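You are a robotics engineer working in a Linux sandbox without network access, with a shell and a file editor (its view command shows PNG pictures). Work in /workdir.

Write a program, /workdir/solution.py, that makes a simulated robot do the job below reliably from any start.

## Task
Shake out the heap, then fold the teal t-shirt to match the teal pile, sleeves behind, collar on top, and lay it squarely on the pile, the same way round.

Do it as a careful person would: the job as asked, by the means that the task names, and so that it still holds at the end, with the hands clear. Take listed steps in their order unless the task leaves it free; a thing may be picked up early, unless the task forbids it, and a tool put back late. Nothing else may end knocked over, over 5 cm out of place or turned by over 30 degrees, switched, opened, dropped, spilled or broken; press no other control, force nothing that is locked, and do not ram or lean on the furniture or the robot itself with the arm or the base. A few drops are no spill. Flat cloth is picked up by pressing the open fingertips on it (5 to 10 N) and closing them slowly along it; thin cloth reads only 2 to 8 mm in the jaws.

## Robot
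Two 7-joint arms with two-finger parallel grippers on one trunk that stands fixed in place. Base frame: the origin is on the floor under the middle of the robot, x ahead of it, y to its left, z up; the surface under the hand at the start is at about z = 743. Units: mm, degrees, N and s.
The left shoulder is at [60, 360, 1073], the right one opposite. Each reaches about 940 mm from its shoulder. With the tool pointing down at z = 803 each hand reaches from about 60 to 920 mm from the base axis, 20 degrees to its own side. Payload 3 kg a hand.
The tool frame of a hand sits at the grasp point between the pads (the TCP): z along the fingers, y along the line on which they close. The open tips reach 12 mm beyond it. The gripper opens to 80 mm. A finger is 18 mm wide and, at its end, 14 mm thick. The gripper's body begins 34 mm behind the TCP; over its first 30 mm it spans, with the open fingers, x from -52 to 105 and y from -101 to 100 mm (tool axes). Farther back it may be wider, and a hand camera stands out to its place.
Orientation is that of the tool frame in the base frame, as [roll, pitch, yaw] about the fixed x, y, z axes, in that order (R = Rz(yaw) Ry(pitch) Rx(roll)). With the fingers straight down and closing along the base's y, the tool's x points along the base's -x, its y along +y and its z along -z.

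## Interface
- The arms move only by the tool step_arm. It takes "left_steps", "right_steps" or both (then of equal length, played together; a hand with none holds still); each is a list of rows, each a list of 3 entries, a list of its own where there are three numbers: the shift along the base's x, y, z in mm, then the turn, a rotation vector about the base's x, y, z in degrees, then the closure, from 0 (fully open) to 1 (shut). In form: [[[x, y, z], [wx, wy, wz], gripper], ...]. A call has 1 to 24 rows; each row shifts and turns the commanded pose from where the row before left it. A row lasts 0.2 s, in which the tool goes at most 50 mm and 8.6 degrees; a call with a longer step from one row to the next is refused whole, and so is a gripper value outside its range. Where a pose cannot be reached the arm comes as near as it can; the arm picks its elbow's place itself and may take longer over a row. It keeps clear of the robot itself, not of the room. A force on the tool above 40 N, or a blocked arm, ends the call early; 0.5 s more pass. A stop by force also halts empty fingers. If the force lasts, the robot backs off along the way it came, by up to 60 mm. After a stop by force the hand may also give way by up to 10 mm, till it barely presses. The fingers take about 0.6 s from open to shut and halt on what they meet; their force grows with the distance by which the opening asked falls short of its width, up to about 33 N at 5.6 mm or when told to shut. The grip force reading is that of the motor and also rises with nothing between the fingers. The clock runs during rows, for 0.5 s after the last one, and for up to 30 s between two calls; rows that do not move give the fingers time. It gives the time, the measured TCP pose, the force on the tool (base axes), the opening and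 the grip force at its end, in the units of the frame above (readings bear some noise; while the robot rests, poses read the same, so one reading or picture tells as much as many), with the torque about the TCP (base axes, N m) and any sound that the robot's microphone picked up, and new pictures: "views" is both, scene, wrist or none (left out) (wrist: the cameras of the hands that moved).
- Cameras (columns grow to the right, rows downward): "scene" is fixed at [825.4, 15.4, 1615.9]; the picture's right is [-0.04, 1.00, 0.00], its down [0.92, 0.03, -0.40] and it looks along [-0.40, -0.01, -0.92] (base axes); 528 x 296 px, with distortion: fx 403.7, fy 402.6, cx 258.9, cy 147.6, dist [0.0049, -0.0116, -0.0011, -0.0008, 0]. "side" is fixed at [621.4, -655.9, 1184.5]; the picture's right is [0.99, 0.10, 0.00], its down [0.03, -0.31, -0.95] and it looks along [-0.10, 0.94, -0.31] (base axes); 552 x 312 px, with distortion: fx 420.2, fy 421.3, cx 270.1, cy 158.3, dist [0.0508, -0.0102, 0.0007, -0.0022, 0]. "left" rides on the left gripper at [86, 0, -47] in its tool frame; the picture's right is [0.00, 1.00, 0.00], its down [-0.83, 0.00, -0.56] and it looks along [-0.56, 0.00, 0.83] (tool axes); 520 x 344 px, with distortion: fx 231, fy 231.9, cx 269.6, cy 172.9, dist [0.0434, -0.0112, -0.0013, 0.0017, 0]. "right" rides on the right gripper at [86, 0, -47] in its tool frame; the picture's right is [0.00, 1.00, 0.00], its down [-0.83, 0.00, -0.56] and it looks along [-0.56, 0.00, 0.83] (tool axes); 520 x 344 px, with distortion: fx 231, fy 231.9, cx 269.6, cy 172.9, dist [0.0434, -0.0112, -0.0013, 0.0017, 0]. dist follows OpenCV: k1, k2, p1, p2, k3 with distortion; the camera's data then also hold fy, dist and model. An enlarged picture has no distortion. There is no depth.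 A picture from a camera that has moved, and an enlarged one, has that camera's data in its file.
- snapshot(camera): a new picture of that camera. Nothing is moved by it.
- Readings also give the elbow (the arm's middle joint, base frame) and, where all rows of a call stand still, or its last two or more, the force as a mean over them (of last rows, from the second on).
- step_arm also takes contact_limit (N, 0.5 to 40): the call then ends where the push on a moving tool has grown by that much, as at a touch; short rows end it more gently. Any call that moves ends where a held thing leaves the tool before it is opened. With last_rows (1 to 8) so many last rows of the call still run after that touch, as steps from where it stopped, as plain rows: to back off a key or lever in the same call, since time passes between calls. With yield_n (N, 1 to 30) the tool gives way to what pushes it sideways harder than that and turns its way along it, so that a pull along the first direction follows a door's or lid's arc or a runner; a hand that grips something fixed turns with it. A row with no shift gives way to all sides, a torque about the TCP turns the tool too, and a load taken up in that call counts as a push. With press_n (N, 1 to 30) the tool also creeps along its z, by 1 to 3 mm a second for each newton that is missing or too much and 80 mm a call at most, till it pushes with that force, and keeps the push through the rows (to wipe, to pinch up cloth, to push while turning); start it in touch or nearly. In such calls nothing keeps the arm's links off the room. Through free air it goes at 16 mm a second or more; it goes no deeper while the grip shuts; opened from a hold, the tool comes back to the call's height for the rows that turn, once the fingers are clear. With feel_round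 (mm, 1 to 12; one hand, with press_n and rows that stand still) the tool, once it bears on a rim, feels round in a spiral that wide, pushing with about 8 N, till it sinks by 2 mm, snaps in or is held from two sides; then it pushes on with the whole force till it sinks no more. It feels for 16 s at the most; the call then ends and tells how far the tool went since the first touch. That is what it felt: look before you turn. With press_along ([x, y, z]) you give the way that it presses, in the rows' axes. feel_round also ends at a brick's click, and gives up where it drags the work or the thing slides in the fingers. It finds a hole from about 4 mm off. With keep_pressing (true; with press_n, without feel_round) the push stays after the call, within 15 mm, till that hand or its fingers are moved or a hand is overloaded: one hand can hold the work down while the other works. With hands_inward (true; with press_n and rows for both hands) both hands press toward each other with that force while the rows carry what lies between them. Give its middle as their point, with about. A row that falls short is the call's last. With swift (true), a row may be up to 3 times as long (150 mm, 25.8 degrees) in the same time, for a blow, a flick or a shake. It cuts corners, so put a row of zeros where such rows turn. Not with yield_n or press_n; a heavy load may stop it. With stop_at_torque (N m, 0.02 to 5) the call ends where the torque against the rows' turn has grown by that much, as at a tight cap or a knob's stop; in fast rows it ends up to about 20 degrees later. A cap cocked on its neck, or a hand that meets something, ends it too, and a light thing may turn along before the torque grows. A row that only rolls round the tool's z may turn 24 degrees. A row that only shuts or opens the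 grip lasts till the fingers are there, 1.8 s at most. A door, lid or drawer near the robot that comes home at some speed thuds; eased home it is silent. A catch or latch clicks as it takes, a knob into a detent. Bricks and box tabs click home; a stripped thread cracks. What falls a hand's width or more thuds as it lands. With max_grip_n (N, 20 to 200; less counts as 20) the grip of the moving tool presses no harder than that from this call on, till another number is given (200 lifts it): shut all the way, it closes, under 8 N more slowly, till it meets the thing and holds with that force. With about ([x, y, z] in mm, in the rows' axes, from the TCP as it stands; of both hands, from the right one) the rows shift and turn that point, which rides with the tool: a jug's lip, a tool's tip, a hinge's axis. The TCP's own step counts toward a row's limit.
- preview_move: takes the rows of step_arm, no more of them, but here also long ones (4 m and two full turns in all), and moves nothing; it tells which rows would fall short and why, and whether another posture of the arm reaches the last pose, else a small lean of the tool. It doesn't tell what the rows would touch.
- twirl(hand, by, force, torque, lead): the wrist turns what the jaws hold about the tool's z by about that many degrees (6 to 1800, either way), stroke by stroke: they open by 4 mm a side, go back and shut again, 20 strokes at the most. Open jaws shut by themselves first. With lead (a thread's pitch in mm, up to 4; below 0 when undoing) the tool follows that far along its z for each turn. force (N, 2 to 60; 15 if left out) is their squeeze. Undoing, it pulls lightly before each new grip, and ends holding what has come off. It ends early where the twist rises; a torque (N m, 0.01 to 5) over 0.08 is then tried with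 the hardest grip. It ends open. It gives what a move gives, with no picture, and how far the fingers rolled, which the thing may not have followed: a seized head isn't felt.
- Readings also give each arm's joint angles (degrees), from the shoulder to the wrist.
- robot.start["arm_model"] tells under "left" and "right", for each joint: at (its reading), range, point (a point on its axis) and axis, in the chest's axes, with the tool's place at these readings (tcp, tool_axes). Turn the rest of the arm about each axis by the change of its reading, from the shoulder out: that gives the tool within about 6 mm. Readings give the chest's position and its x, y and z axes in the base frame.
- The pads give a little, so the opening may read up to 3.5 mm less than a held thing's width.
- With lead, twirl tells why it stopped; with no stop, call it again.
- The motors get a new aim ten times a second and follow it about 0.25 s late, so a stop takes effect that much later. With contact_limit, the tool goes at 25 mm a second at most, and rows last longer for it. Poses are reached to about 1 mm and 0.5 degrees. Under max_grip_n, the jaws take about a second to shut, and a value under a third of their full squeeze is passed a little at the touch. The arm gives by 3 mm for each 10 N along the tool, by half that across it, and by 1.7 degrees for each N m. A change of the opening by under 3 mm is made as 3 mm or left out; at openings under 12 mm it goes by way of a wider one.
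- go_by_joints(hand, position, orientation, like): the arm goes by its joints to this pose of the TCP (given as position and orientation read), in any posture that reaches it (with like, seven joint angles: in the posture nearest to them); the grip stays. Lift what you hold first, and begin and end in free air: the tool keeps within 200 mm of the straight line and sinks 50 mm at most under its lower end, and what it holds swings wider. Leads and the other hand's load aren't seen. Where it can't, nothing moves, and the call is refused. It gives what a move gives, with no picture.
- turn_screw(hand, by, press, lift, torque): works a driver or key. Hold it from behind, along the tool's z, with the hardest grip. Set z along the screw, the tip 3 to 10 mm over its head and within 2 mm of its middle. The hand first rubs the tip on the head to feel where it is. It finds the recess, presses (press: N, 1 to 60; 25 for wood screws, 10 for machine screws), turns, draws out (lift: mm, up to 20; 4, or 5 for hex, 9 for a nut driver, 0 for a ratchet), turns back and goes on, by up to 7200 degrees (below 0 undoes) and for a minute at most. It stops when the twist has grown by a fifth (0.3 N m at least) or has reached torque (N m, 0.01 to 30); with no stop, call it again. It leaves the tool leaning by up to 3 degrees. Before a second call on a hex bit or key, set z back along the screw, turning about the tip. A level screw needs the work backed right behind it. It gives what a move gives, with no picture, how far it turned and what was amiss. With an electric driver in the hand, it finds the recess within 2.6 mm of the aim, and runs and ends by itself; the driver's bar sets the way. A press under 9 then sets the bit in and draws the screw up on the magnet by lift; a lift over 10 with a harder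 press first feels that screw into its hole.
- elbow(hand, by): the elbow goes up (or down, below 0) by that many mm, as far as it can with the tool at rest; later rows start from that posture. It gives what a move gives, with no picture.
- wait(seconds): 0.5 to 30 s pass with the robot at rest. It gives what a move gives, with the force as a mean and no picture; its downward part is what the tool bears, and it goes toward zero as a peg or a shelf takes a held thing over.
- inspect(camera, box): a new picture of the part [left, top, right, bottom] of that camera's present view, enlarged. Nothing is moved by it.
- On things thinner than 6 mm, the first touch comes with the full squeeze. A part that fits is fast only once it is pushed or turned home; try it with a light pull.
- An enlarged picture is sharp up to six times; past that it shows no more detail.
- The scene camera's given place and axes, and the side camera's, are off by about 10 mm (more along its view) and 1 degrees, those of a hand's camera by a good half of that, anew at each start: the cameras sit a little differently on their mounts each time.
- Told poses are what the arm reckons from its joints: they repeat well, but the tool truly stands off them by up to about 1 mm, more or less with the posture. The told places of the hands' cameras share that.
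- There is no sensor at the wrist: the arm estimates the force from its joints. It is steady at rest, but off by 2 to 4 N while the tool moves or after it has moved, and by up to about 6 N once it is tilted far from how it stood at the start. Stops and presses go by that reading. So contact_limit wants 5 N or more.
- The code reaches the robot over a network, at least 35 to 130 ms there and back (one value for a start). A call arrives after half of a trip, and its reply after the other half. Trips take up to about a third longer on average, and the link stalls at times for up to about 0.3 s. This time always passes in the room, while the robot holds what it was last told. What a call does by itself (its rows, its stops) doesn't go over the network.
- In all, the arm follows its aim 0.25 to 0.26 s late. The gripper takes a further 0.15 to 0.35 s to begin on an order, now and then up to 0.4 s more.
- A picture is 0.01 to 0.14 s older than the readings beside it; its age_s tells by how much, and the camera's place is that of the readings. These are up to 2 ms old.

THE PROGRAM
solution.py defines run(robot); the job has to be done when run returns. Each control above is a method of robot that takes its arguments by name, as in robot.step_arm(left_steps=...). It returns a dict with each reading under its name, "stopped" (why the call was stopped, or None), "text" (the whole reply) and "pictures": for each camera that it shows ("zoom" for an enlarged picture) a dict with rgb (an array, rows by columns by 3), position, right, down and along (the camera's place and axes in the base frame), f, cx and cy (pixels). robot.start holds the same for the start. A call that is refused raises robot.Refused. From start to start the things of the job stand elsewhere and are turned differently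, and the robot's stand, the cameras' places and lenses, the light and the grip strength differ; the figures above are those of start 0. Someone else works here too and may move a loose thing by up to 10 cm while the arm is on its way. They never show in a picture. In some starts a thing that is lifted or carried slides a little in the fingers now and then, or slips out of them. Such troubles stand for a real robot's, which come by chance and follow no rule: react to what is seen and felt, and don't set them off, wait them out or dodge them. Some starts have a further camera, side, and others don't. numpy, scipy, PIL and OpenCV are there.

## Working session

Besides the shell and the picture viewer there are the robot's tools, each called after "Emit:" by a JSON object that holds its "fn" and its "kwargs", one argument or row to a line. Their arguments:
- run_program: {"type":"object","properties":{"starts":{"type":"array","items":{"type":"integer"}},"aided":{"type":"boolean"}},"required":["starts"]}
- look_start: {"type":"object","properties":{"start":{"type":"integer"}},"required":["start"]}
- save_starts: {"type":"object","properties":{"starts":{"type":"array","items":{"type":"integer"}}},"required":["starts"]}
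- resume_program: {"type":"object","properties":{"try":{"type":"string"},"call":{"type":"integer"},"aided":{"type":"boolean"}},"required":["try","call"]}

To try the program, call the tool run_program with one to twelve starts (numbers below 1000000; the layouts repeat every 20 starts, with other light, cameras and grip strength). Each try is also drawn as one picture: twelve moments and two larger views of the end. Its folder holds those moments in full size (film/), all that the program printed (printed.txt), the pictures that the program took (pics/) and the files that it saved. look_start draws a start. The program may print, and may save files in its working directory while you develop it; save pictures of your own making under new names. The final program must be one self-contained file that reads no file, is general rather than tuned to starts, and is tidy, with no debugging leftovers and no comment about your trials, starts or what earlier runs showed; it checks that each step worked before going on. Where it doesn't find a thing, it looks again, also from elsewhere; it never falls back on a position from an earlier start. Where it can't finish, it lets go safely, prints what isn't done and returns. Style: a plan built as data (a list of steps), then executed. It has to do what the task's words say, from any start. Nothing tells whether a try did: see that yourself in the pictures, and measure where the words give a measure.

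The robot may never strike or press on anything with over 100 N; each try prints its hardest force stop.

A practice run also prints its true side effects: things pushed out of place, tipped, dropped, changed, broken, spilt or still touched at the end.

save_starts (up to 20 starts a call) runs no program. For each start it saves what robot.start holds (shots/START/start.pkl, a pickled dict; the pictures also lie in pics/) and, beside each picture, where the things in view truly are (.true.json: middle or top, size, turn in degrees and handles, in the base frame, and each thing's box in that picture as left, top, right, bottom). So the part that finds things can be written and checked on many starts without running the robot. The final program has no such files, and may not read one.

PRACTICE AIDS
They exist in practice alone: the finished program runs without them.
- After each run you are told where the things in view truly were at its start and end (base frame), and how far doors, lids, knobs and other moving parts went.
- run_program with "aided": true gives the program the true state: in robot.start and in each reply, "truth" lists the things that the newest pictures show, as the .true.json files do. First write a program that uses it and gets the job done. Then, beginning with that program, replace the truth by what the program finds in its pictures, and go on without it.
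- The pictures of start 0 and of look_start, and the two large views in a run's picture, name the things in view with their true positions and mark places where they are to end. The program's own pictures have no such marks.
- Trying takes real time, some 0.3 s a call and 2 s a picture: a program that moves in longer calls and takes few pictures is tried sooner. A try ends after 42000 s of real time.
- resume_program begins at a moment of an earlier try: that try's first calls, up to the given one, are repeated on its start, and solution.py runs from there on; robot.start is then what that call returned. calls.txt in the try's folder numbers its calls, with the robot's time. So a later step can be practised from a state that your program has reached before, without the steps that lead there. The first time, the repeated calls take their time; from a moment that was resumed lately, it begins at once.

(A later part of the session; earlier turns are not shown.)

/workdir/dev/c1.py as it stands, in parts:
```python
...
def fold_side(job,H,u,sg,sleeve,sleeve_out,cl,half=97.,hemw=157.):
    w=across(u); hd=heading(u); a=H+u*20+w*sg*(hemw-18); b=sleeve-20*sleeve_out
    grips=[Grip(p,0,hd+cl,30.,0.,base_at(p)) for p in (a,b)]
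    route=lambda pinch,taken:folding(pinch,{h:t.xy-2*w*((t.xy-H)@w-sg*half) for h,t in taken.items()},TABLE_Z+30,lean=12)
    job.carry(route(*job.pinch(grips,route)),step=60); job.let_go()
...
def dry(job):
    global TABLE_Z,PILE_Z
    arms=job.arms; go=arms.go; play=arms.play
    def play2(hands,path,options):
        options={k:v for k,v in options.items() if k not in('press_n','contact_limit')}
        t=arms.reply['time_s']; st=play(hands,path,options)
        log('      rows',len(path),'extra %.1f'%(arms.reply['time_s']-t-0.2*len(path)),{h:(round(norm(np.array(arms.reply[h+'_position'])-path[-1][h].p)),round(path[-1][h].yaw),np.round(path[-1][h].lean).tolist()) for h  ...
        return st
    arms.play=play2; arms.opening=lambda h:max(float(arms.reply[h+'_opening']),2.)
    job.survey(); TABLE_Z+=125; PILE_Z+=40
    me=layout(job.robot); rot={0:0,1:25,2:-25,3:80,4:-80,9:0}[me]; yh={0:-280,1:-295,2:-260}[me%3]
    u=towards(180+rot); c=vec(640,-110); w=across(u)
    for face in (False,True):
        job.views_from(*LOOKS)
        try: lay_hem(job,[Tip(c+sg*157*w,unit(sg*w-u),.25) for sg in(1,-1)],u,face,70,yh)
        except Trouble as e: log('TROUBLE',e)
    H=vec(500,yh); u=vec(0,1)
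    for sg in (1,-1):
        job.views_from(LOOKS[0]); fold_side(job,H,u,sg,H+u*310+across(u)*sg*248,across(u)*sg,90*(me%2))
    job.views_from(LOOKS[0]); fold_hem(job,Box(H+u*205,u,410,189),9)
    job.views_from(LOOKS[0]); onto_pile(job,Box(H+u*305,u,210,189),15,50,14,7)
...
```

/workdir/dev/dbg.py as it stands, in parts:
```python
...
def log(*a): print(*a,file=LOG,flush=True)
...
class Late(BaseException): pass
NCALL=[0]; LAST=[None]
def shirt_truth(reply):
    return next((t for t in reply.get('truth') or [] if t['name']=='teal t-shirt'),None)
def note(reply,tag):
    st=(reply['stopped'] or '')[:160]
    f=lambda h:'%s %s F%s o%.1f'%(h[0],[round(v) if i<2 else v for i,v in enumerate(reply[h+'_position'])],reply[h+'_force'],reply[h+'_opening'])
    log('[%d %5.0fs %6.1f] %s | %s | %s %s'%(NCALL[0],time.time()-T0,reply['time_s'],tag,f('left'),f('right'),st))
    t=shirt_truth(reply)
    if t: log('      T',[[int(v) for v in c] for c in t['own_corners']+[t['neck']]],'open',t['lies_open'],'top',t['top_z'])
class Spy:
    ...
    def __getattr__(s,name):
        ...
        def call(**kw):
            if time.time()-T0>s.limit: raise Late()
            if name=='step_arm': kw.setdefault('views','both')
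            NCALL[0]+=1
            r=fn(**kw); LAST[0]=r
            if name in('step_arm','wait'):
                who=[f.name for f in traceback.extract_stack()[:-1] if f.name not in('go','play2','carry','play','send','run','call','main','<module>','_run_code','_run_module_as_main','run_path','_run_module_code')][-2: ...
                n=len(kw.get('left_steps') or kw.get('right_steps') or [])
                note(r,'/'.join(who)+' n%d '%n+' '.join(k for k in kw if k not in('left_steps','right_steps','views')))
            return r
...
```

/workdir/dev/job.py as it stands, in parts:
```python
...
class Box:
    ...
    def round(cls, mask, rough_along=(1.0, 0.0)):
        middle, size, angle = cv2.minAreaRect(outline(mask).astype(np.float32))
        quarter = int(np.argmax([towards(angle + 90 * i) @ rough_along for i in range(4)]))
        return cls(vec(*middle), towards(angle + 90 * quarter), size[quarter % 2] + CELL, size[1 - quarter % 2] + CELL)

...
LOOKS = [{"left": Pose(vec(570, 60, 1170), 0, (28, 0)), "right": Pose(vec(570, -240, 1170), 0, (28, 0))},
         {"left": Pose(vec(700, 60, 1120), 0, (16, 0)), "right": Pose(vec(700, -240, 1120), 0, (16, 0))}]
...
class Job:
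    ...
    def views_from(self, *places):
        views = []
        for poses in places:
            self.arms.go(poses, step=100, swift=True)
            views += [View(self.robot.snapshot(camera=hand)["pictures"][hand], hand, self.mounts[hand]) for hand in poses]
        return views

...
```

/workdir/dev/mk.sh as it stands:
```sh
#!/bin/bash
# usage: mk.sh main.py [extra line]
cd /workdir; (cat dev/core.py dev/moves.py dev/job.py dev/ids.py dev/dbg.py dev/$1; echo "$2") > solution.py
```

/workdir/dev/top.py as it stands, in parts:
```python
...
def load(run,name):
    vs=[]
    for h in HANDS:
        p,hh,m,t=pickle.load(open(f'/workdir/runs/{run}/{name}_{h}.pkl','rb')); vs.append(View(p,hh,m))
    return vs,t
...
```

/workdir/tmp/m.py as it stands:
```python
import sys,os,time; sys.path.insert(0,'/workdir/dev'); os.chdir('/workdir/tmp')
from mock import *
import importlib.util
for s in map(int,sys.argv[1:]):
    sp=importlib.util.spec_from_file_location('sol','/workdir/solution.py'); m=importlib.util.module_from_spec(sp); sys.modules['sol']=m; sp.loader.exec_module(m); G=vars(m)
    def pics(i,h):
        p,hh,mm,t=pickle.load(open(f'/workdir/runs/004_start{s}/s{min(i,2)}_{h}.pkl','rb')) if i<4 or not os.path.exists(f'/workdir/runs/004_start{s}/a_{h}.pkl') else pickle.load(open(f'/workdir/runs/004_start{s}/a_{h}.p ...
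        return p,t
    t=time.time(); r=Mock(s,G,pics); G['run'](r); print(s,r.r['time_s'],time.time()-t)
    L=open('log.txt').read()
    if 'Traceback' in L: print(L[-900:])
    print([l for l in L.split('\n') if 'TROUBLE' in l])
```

View /workdir/runs/010_start3/film.png

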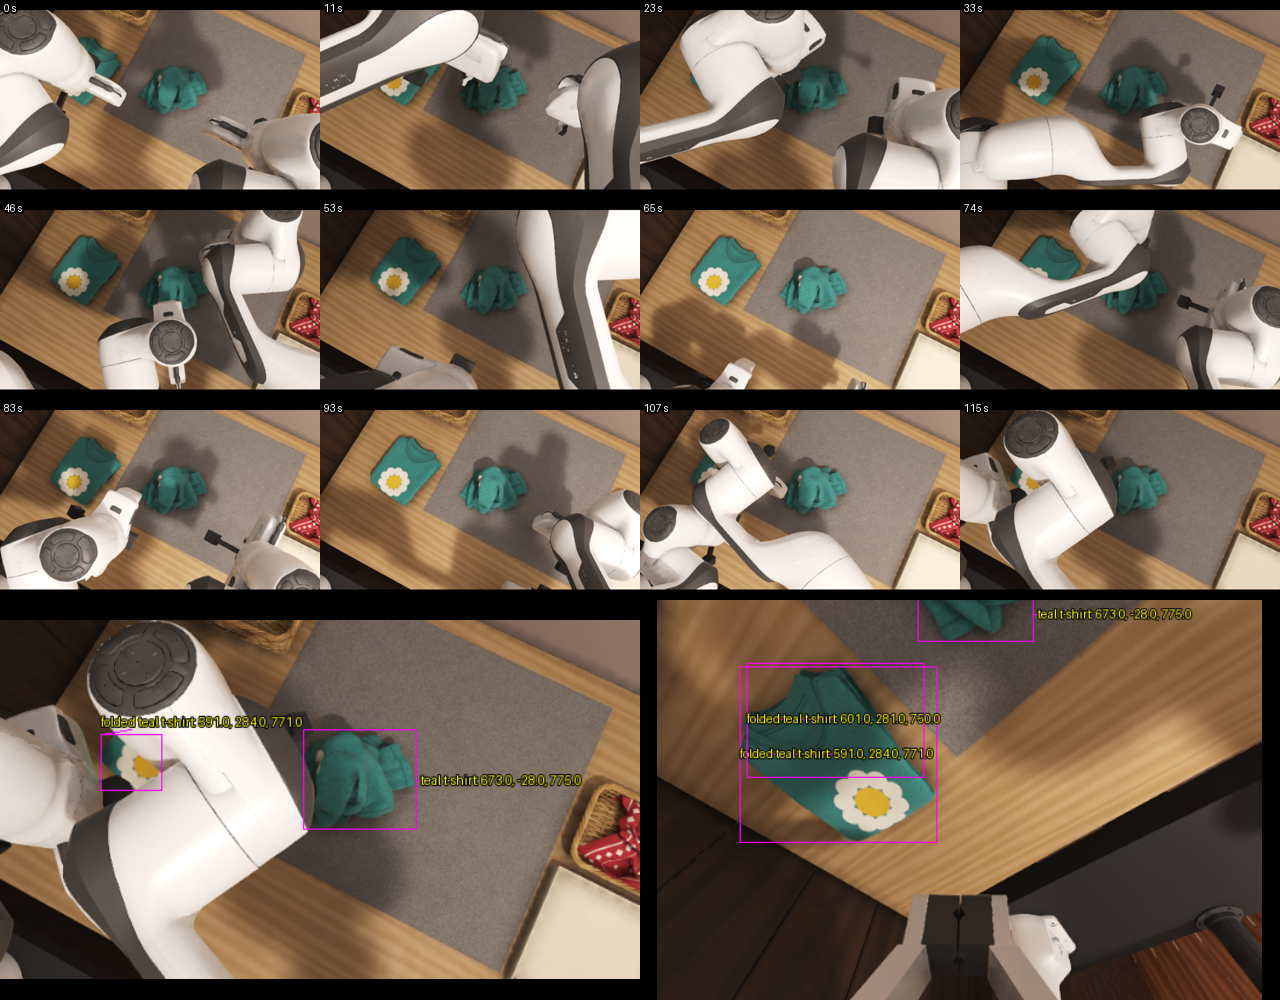

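```bash
cd /workdir; python3 - <<'E'
s=open('dev/dbg.py').read()
s=s.replace("kw.setdefault('views','both')","VIEWS and kw.setdefault('views',VIEWS)").replace("NCALL=[0];","VIEWS='both'; CPU=[0]; NCALL=[0];")
s=s.replace("            r=fn(**kw); LAST[0]=r\n","            cpu=time.process_time()-CPU[0]; r=fn(**kw); LAST[0]=r; CPU[0]=time.process_time()\n")
s=s.replace("note(r,'/'.join(who)+' n%d '%n+","note(r,'/'.join(who)+' n%d c%.1f '%(n,cpu)+")
s=s.replace("""f=lambda h:'%s %s F%s o%.1f'%(h[0],[round(v) if i<2 else v for i,v in enumerate(reply[h+'_position'])],reply[h+'_force'],reply[h+'_opening'])""",
"""f=lambda h:'%s %s F%s o%.1f E%s'%(h[0],[round(v) if i<2 else v for i,v in enumerate(reply[h+'_position'])],reply[h+'_force'],reply[h+'_opening'],[round(v) for v in reply.get(h+'_elbow')])""")
s=s.replace("    t=shirt_truth(reply)\n","    log('      J',[[round(v) for v in reply[h+'_joint angles']] for h in ('left','right')])\n    t=shirt_truth(reply)\n")
open('dev/dbg.py','w').write(s)
s=open('dev/c1.py').read()
s=s.replace("rot={0:0,1:25,2:-25,3:80,4:-80,9:0}[me]","rot=[0,25,-25,80,-80,50,-50][me%7]")
s=s.replace("    for sg in (1,-1):\n        job.views_from(LOOKS[0]); fold_side(job,H,u,sg,H+u*310","    for sg in (1,):\n        job.views_from(LOOKS[0]); fold_side(job,H,u,sg,H+u*310")
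open('dev/c1.py','w').write(s)
E
grep -n "joint angles" dev/mock.py; python3 -c "
import pickle; s=pickle.load(open('/workdir/shots/0/start.pkl','rb')); print([k for k in s])"; dev/mk.sh c1.py "DRY=True; VIEWS=None"; python3 tmp/m.py 3
```

```text
['stopped', 'text', 'time_s', 'left_position', 'left_orientation', 'left_force', 'left_moment', 'left_opening', 'left_gripper_force', 'left_joint angles', 'left_elbow', 'right_position', 'right_orientation', 'right_force', 'right_moment', 'right_opening', 'right_gripper_force', 'right_joint angles', 'right_elbow', 'chest position', 'chest axes', 'pictures', 'arm_model']
3 75.80000000000001 5.390896797180176
[]
```

Emit:
{"fn": "run_program", "kwargs": {
  "starts": [0,1,2,3,4,5,6,8,9,12,13,18]
}}

```text
start 0: the program ran to its end; ended at 109 s after 63 calls; force stops 0; side effects: none; picture: runs/011_start0/film.png
truly, at the start (base frame, mm): teal t-shirt middle [673.0, 22.0, 775.0], its own corners (two of the hem, then the upper outer ends) [[594.0, 17.0, 744.0], [666.0, 27.0, 744.0], [722.0, -76.0, 744.0], [618.0, 99.0, 744.0]], the middle of its top edge [757.0, 1.0, 748.0], 20% lying open; folded teal t-shirt middle [617.0, 334.0, 771.0], turned -65.0 degrees; folded teal t-shirt middle [624.0, 340.0, 750.0], turned -68.0 degrees
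truly, at the end (base frame, mm): teal t-shirt middle [673.0, 22.0, 775.0], its own corners (two of the hem, then the upper outer ends) [[594.0, 17.0, 744.0], [666.0, 27.0, 744.0], [722.0, -76.0, 744.0], [618.0, 99.0, 744.0]], the middle of its top edge [757.0, 1.0, 748.0], 20% lying open; folded teal t-shirt middle [617.0, 334.0, 771.0], turned -65.0 degrees; folded teal t-shirt middle [624.0, 340.0, 750.0], turned -68.0 degrees; wicker basket middle [953.0, 377.0, 785.0], turned -90.0 degrees

start 1: the program ran to its end; ended at 104 s after 63 calls; force stops 0; side effects: none; picture: runs/011_start1/film.png
truly, at the start (base frame, mm): teal t-shirt middle [673.0, -27.0, 775.0], its own corners (two of the hem, then the upper outer ends) [[594.0, -32.0, 744.0], [666.0, -23.0, 744.0], [722.0, -126.0, 744.0], [618.0, 49.0, 744.0]], the middle of its top edge [757.0, -49.0, 748.0], 20% lying open; folded teal t-shirt middle [609.0, 280.0, 771.0], turned -95.0 degrees; folded teal t-shirt middle [619.0, 278.0, 750.0], turned -98.0 degrees; wicker basket middle [945.0, 343.0, 785.0], turned -90.0 degrees; gift tray middle [592.0, -577.0, 755.0], turned -90.0 degrees
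truly, at the end (base frame, mm): teal t-shirt middle [673.0, -27.0, 775.0], its own corners (two of the hem, then the upper outer ends) [[594.0, -32.0, 744.0], [666.0, -23.0, 744.0], [722.0, -126.0, 744.0], [618.0, 49.0, 744.0]], the middle of its top edge [757.0, -49.0, 748.0], 20% lying open; folded teal t-shirt middle [609.0, 280.0, 771.0], turned -95.0 degrees; folded teal t-shirt middle [619.0, 278.0, 750.0], turned -98.0 degrees; wicker basket middle [945.0, 343.0, 785.0], turned -90.0 degrees

start 2: the program ran to its end; ended at 112 s after 63 calls; force stops 0; side effects: none; picture: runs/011_start2/film.png
truly, at the start (base frame, mm): teal t-shirt middle [671.0, -50.0, 778.0], its own corners (two of the hem, then the upper outer ends) [[663.0, -93.0, 744.0], [643.0, -43.0, 745.0], [660.0, 66.0, 744.0], [728.0, -89.0, 744.0]], the middle of its top edge [671.0, -20.0, 800.0], 18% lying open; folded teal t-shirt middle [647.0, 292.0, 771.0], turned -66.0 degrees; folded teal t-shirt middle [654.0, 298.0, 750.0], turned -68.0 degrees
truly, at the end (base frame, mm): teal t-shirt middle [671.0, -50.0, 778.0], its own corners (two of the hem, then the upper outer ends) [[663.0, -93.0, 744.0], [643.0, -43.0, 745.0], [660.0, 66.0, 744.0], [728.0, -89.0, 744.0]], the middle of its top edge [671.0, -20.0, 800.0], 18% lying open; folded teal t-shirt middle [647.0, 292.0, 771.0], turned -66.0 degrees; folded teal t-shirt middle [654.0, 298.0, 750.0], turned -68.0 degrees; wicker basket middle [947.0, 336.0, 785.0], turned -88.0 degrees

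start 3: the program ran to its end; ended at 99 s after 60 calls; force stops 0; side effects: none; picture: runs/011_start3/film.png
truly, at the start (base frame, mm): teal t-shirt middle [673.0, -28.0, 775.0], its own corners (two of the hem, then the upper outer ends) [[594.0, -33.0, 744.0], [666.0, -23.0, 744.0], [722.0, -126.0, 744.0], [618.0, 49.0, 744.0]], the middle of its top edge [757.0, -49.0, 748.0], 20% lying open; folded teal t-shirt middle [591.0, 284.0, 771.0], turned -99.0 degrees; folded teal t-shirt middle [601.0, 281.0, 750.0], turned -101.0 degrees
truly, at the end (base frame, mm): teal t-shirt middle [673.0, -28.0, 775.0], its own corners (two of the hem, then the upper outer ends) [[594.0, -33.0, 744.0], [666.0, -23.0, 744.0], [722.0, -126.0, 744.0], [618.0, 49.0, 744.0]], the middle of its top edge [757.0, -49.0, 748.0], 20% lying open; folded teal t-shirt middle [591.0, 284.0, 771.0], turned -99.0 degrees; folded teal t-shirt middle [601.0, 281.0, 750.0], turned -101.0 degrees
error

start 4: the program ran to its end; ended at 108 s after 64 calls; force stops 0; side effects: none; picture: runs/011_start4/film.png
truly, at the start (base frame, mm): teal t-shirt middle [667.0, -46.0, 775.0], its own corners (two of the hem, then the upper outer ends) [[746.0, -41.0, 744.0], [674.0, -51.0, 744.0], [618.0, 52.0, 744.0], [722.0, -123.0, 744.0]], the middle of its top edge [583.0, -24.0, 748.0], 20% lying open; folded teal t-shirt middle [643.0, 288.0, 771.0], turned -90.0 degrees; folded teal t-shirt middle [653.0, 291.0, 750.0], turned -93.0 degrees; gift tray middle [592.0, -577.0, 755.0], turned -90.0 degrees
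truly, at the end (base frame, mm): teal t-shirt middle [667.0, -46.0, 775.0], its own corners (two of the hem, then the upper outer ends) [[746.0, -41.0, 744.0], [674.0, -51.0, 744.0], [618.0, 52.0, 744.0], [722.0, -123.0, 744.0]], the middle of its top edge [583.0, -24.0, 748.0], 20% lying open; folded teal t-shirt middle [643.0, 288.0, 771.0], turned -90.0 degrees; folded teal t-shirt middle [653.0, 291.0, 750.0], turned -93.0 degrees; wicker basket middle [945.0, 343.0, 785.0], turned -90.0 degrees

start 5: the program ran to its end; ended at 113 s after 64 calls; force stops 0; side effects: none; picture: runs/011_start5/film.png
truly, at the start (base frame, mm): teal t-shirt middle [669.0, -23.0, 778.0], its own corners (two of the hem, then the upper outer ends) [[677.0, 20.0, 744.0], [697.0, -30.0, 745.0], [680.0, -139.0, 744.0], [612.0, 16.0, 744.0]], the middle of its top edge [669.0, -53.0, 800.0], 18% lying open; folded teal t-shirt middle [659.0, 283.0, 771.0], turned -93.0 degrees; folded teal t-shirt middle [669.0, 283.0, 750.0], turned -96.0 degrees
truly, at the end (base frame, mm): teal t-shirt middle [669.0, -23.0, 778.0], its own corners (two of the hem, then the upper outer ends) [[677.0, 20.0, 744.0], [697.0, -30.0, 745.0], [680.0, -139.0, 744.0], [612.0, 16.0, 744.0]], the middle of its top edge [669.0, -53.0, 800.0], 18% lying open; folded teal t-shirt middle [659.0, 283.0, 771.0], turned -93.0 degrees; folded teal t-shirt middle [669.0, 283.0, 750.0], turned -96.0 degrees; wicker basket middle [945.0, 343.0, 785.0], turned -90.0 degrees

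start 6: the program ran to its end; ended at 110 s after 62 calls; force stops 0; side effects: none; picture: runs/011_start6/film.png
truly, at the start (base frame, mm): teal t-shirt middle [673.0, -28.0, 775.0], its own corners (two of the hem, then the upper outer ends) [[594.0, -33.0, 744.0], [666.0, -23.0, 744.0], [722.0, -126.0, 744.0], [618.0, 49.0, 744.0]], the middle of its top edge [757.0, -49.0, 748.0], 20% lying open; folded teal t-shirt middle [620.0, 288.0, 771.0], turned -103.0 degrees; folded teal t-shirt middle [629.0, 286.0, 750.0], turned -105.0 degrees
truly, at the end (base frame, mm): teal t-shirt middle [673.0, -28.0, 775.0], its own corners (two of the hem, then the upper outer ends) [[594.0, -33.0, 744.0], [666.0, -23.0, 744.0], [722.0, -126.0, 744.0], [618.0, 49.0, 744.0]], the middle of its top edge [757.0, -49.0, 748.0], 20% lying open; folded teal t-shirt middle [620.0, 288.0, 771.0], turned -103.0 degrees; folded teal t-shirt middle [629.0, 286.0, 750.0], turned -105.0 degrees
error

start 8: the program ran to its end; ended at 100 s after 63 calls; force stops 0; side effects: none; picture: runs/011_start8/film.png
truly, at the start (base frame, mm): teal t-shirt middle [667.0, -46.0, 775.0], its own corners (two of the hem, then the upper outer ends) [[746.0, -41.0, 744.0], [674.0, -51.0, 744.0], [618.0, 52.0, 744.0], [722.0, -123.0, 744.0]], the middle of its top edge [583.0, -24.0, 748.0], 20% lying open; folded teal t-shirt middle [618.0, 276.0, 771.0], turned -69.0 degrees; folded teal t-shirt middle [626.0, 285.0, 750.0], turned -71.0 degrees
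truly, at the end (base frame, mm): teal t-shirt middle [667.0, -46.0, 775.0], its own corners (two of the hem, then the upper outer ends) [[746.0, -41.0, 744.0], [674.0, -51.0, 744.0], [618.0, 52.0, 744.0], [722.0, -123.0, 744.0]], the middle of its top edge [583.0, -24.0, 748.0], 20% lying open; folded teal t-shirt middle [618.0, 276.0, 771.0], turned -69.0 degrees; folded teal t-shirt middle [626.0, 285.0, 750.0], turned -71.0 degrees; wicker basket middle [931.0, 341.0, 785.0], turned -89.0 degrees

start 9: the program ran to its end; ended at 108 s after 63 calls; force stops 0; side effects: none; picture: runs/011_start9/film.png
truly, at the start (base frame, mm): teal t-shirt middle [667.0, 4.0, 775.0], its own corners (two of the hem, then the upper outer ends) [[746.0, 9.0, 744.0], [674.0, -1.0, 744.0], [618.0, 102.0, 744.0], [722.0, -73.0, 744.0]], the middle of its top edge [583.0, 26.0, 748.0], 20% lying open; folded teal t-shirt middle [655.0, 375.0, 771.0], turned -96.0 degrees; folded teal t-shirt middle [665.0, 372.0, 750.0], turned -99.0 degrees; gift tray middle [592.0, -527.0, 755.0], turned -90.0 degrees
truly, at the end (base frame, mm): teal t-shirt middle [667.0, 4.0, 775.0], its own corners (two of the hem, then the upper outer ends) [[746.0, 9.0, 744.0], [674.0, -1.0, 744.0], [618.0, 102.0, 744.0], [722.0, -73.0, 744.0]], the middle of its top edge [583.0, 26.0, 748.0], 20% lying open; folded teal t-shirt middle [655.0, 375.0, 771.0], turned -96.0 degrees; folded teal t-shirt middle [665.0, 372.0, 750.0], turned -99.0 degrees; wicker basket middle [945.0, 393.0, 785.0], turned -90.0 degrees

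start 12: the program ran to its end; ended at 104 s after 62 calls; force stops 0; side effects: none; picture: runs/011_start12/film.png
truly, at the start (base frame, mm): teal t-shirt middle [669.0, -24.0, 778.0], its own corners (two of the hem, then the upper outer ends) [[677.0, 20.0, 744.0], [697.0, -30.0, 745.0], [680.0, -139.0, 744.0], [612.0, 15.0, 744.0]], the middle of its top edge [669.0, -53.0, 800.0], 18% lying open; folded teal t-shirt middle [597.0, 290.0, 771.0], turned -116.0 degrees; folded teal t-shirt middle [606.0, 294.0, 750.0], turned -119.0 degrees
truly, at the end (base frame, mm): teal t-shirt middle [669.0, -24.0, 778.0], its own corners (two of the hem, then the upper outer ends) [[677.0, 20.0, 744.0], [697.0, -30.0, 745.0], [680.0, -139.0, 744.0], [612.0, 15.0, 744.0]], the middle of its top edge [669.0, -53.0, 800.0], 18% lying open; folded teal t-shirt middle [597.0, 290.0, 771.0], turned -116.0 degrees; folded teal t-shirt middle [606.0, 294.0, 750.0], turned -119.0 degrees
error

start 13: the program ran to its end; ended at 86 s after 57 calls; force stops 0; side effects: none; picture: runs/011_start13/film.png
truly, at the start (base frame, mm): teal t-shirt middle [671.0, 0.0, 778.0], its own corners (two of the hem, then the upper outer ends) [[663.0, -43.0, 744.0], [643.0, 7.0, 745.0], [660.0, 116.0, 744.0], [728.0, -39.0, 744.0]], the middle of its top edge [671.0, 30.0, 800.0], 18% lying open; folded teal t-shirt middle [613.0, 334.0, 771.0], turned -110.0 degrees; folded teal t-shirt middle [622.0, 337.0, 750.0], turned -113.0 degrees; gift tray middle [592.0, -527.0, 755.0], turned -90.0 degrees
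truly, at the end (base frame, mm): teal t-shirt middle [671.0, 0.0, 778.0], its own corners (two of the hem, then the upper outer ends) [[663.0, -43.0, 744.0], [643.0, 7.0, 745.0], [660.0, 116.0, 744.0], [728.0, -39.0, 744.0]], the middle of its top edge [671.0, 30.0, 800.0], 18% lying open
error

start 18: the program ran to its end; ended at 113 s after 62 calls; force stops 0; side effects: none; picture: runs/011_start18/film.png
truly, at the start (base frame, mm): teal t-shirt middle [671.0, -50.0, 778.0], its own corners (two of the hem, then the upper outer ends) [[663.0, -93.0, 744.0], [643.0, -43.0, 745.0], [660.0, 66.0, 744.0], [728.0, -89.0, 744.0]], the middle of its top edge [671.0, -20.0, 800.0], 18% lying open; folded teal t-shirt middle [590.0, 361.0, 771.0], turned -86.0 degrees; folded teal t-shirt middle [602.0, 368.0, 750.0], turned -88.0 degrees
truly, at the end (base frame, mm): teal t-shirt middle [671.0, -50.0, 778.0], its own corners (two of the hem, then the upper outer ends) [[663.0, -93.0, 744.0], [643.0, -43.0, 745.0], [660.0, 66.0, 744.0], [728.0, -89.0, 744.0]], the middle of its top edge [671.0, -20.0, 800.0], 18% lying open; folded teal t-shirt middle [590.0, 361.0, 771.0], turned -86.0 degrees; folded teal t-shirt middle [602.0, 368.0, 750.0], turned -88.0 degrees
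error
```

```bash
cd /workdir; cat > tmp/d.py <<'E'
import sys,re,glob,collections,numpy as np
ext=collections.defaultdict(list); ey=collections.defaultdict(list)
for r in sorted(glob.glob('/workdir/runs/%s_*'%sys.argv[1])):
    L=[l for l in open(f'{r}/log.txt').read().split('\n') if not l.startswith('      T')]
    for i,l in enumerate(L):
        m=re.match(r'\s+rows (\d+) extra ([\d.]+) (.*)',l)
        if m:
            d=eval(m[3]); c=L[i-2]; tag=re.search(r'\] (\S+) n\d+ c([\d.]+) (.*?)\|',c)
            E=[eval(e) for e in re.findall(r'E(\[.*?\])',c)]
            k=tag[1]+' '+tag[3]; ext[k].append((float(m[2]),float(tag[2]))); ey[k].append(E[0][1])
            if max(v[0] for v in d.values())>7 or 'stopped' in c or E[0][1]>500: print(r[-7:],re.sub(r'F\[.*?\] o\S+|\[\d+ +\d+s','',c)[:170],[v for v in d.values()],L[i-1].strip()[:40])
for k in ext: a=np.array(ext[k]); print('%-34s extra med %.1f max %.1f cpu med %.1f max %.1f elbow y max %d'%(k,np.median(a[:,0]),a[:,0].max(),np.median(a[:,1]),a[:,1].max(),max(ey[k])))
E
python3 tmp/d.py 011
```

```text
start12   104.0] dry/onto_pile n9 c0.1 swift | l [471, 301, 1059.0]  E[25, 404, 1395] | r [510, 160, 1059.6]  E[291, -267, 1285] stopped in row 9 (left hand): the arm was blocked [(122, -117, [0.0, 0.0]), (131, 63, [0.0, -8.0])] J [[26, -23, -17, 144, -7, 59, -61], [5,
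_start2    97.5] onto_pile/pinch n3 c0.0  | l [425, 129, 926.9]  E[79, 318, 1396] | r [575, 129, 916.8]  E[344, -218, 1149]  [(33, 0, [-4.0, 15.0]), (20, 180, [8.0, 15.0])] J [[4, -9, 30, 155, 36, 26, 2], [13, 71,
_start3    53.3] lay_hem/spread n11 c0.2 swift | l [344, 154, 1187.7]  E[-49, 430, 1373] | r [658, 158, 1187.9]  E[287, -236, 1273] stopped in row 11 (left hand): the arm was blo [(12, 0, [0.0, 0.0]), (8, 0, [-16.0, -16.0])] J [[34, -38, 1, 137, 1, 81, 35], [16, 41
_start3    98.6] dry/onto_pile n8 c0.1 swift | l [430, 185, 1057.9]  E[37, 418, 1394] | r [542, 89, 1061.2]  E[311, -331, 1280] stopped in row 6 (left hand): the arm was blocked  [(202, -99, [0.0, 0.0]), (169, 81, [0.0, 0.0])] J [[44, -24, -18, 144, -8, 60, -9], [-12
_start6   102.4] onto_pile/pinch n3 c0.0  | l [426, 109, 926.7]  E[94, 331, 1397] | r [575, 108, 917.6]  E[342, -242, 1189]  [(33, 0, [-8.0, 15.0]), (21, 180, [4.0, 15.0])] J [[31, -7, 5, 156, 27, 17, 11], [9, 61,
_start6   107.3] dry/onto_pile n4 c0.1 swift | l [426, 104, 930.2]  E[95, 331, 1396] | r [576, 92, 937.4]  E[354, -311, 1208]  [(158, 0, [0.0, 8.0]), (145, 180, [8.0, -8.0])] J [[30, -7, 6, 154, 22, 22, 16], [-5, 59
_start6   109.9] dry/onto_pile n8 c0.1 swift | l [463, 258, 1058.5]  E[34, 421, 1393] | r [531, 135, 1061.9]  E[298, -285, 1284] stopped in row 7 (left hand): the arm was blocked [(141, -103, [0.0, 0.0]), (118, 77, [0.0, 0.0])] J [[38, -24, -23, 143, -10, 59, -39], [0
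survey/views_from swift            extra med 0.9 max 1.6 cpu med 0.0 max 0.7 elbow y max 352
dry/views_from swift               extra med 1.5 max 4.0 cpu med 0.0 max 2.4 elbow y max 336
spread/pinch swift                 extra med 1.7 max 3.1 cpu med 0.5 max 1.2 elbow y max 311
spread/pinch                       extra med 0.6 max 1.4 cpu med 0.0 max 0.0 elbow y max 306
spread/pinch max_grip_n            extra med 2.0 max 3.5 cpu med 0.0 max 0.0 elbow y max 306
lay_hem/spread swift               extra med 1.1 max 1.9 cpu med 0.1 max 0.2 elbow y max 430
spread/stretch                     extra med 0.6 max 1.4 cpu med 0.0 max 0.0 elbow y max 323
spread/let_go                      extra med 1.8 max 2.1 cpu med 0.0 max 0.0 elbow y max 227
fold_side/pinch swift              extra med 2.0 max 2.5 cpu med 0.7 max 0.8 elbow y max 361
fold_side/pinch                    extra med 1.3 max 1.9 cpu med 0.0 max 0.0 elbow y max 310
fold_side/pinch max_grip_n         extra med 1.8 max 2.8 cpu med 0.0 max 0.0 elbow y max 309
dry/fold_side swift                extra med 1.4 max 1.6 cpu med 0.0 max 0.0 elbow y max 350
fold_side/let_go                   extra med 1.8 max 2.0 cpu med 0.0 max 0.0 elbow y max 352
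fold_hem/pinch swift               extra med 2.2 max 3.2 cpu med 0.8 max 1.0 elbow y max 187
fold_hem/pinch                     extra med 1.1 max 1.4 cpu med 0.0 max 0.0 elbow y max 157
fold_hem/pinch max_grip_n          extra med 2.2 max 3.2 cpu med 0.0 max 0.0 elbow y max 157
dry/fold_hem swift                 extra med 1.3 max 2.2 cpu med 0.4 max 0.4 elbow y max 318
fold_hem/let_go                    extra med 1.7 max 1.9 cpu med 0.0 max 0.0 elbow y max 415
onto_pile/pinch swift              extra med 2.2 max 4.8 cpu med 0.9 max 1.4 elbow y max 368
onto_pile/pinch                    extra med 1.3 max 1.7 cpu med 0.0 max 0.0 elbow y max 331
onto_pile/pinch max_grip_n         extra med 2.4 max 3.2 cpu med 0.0 max 0.0 elbow y max 331
dry/onto_pile swift                extra med 0.9 max 2.1 cpu med 0.1 max 0.1 elbow y max 435
onto_pile/let_go                   extra med 1.3 max 2.0 cpu med 0.0 max 0.0 elbow y max 378
```

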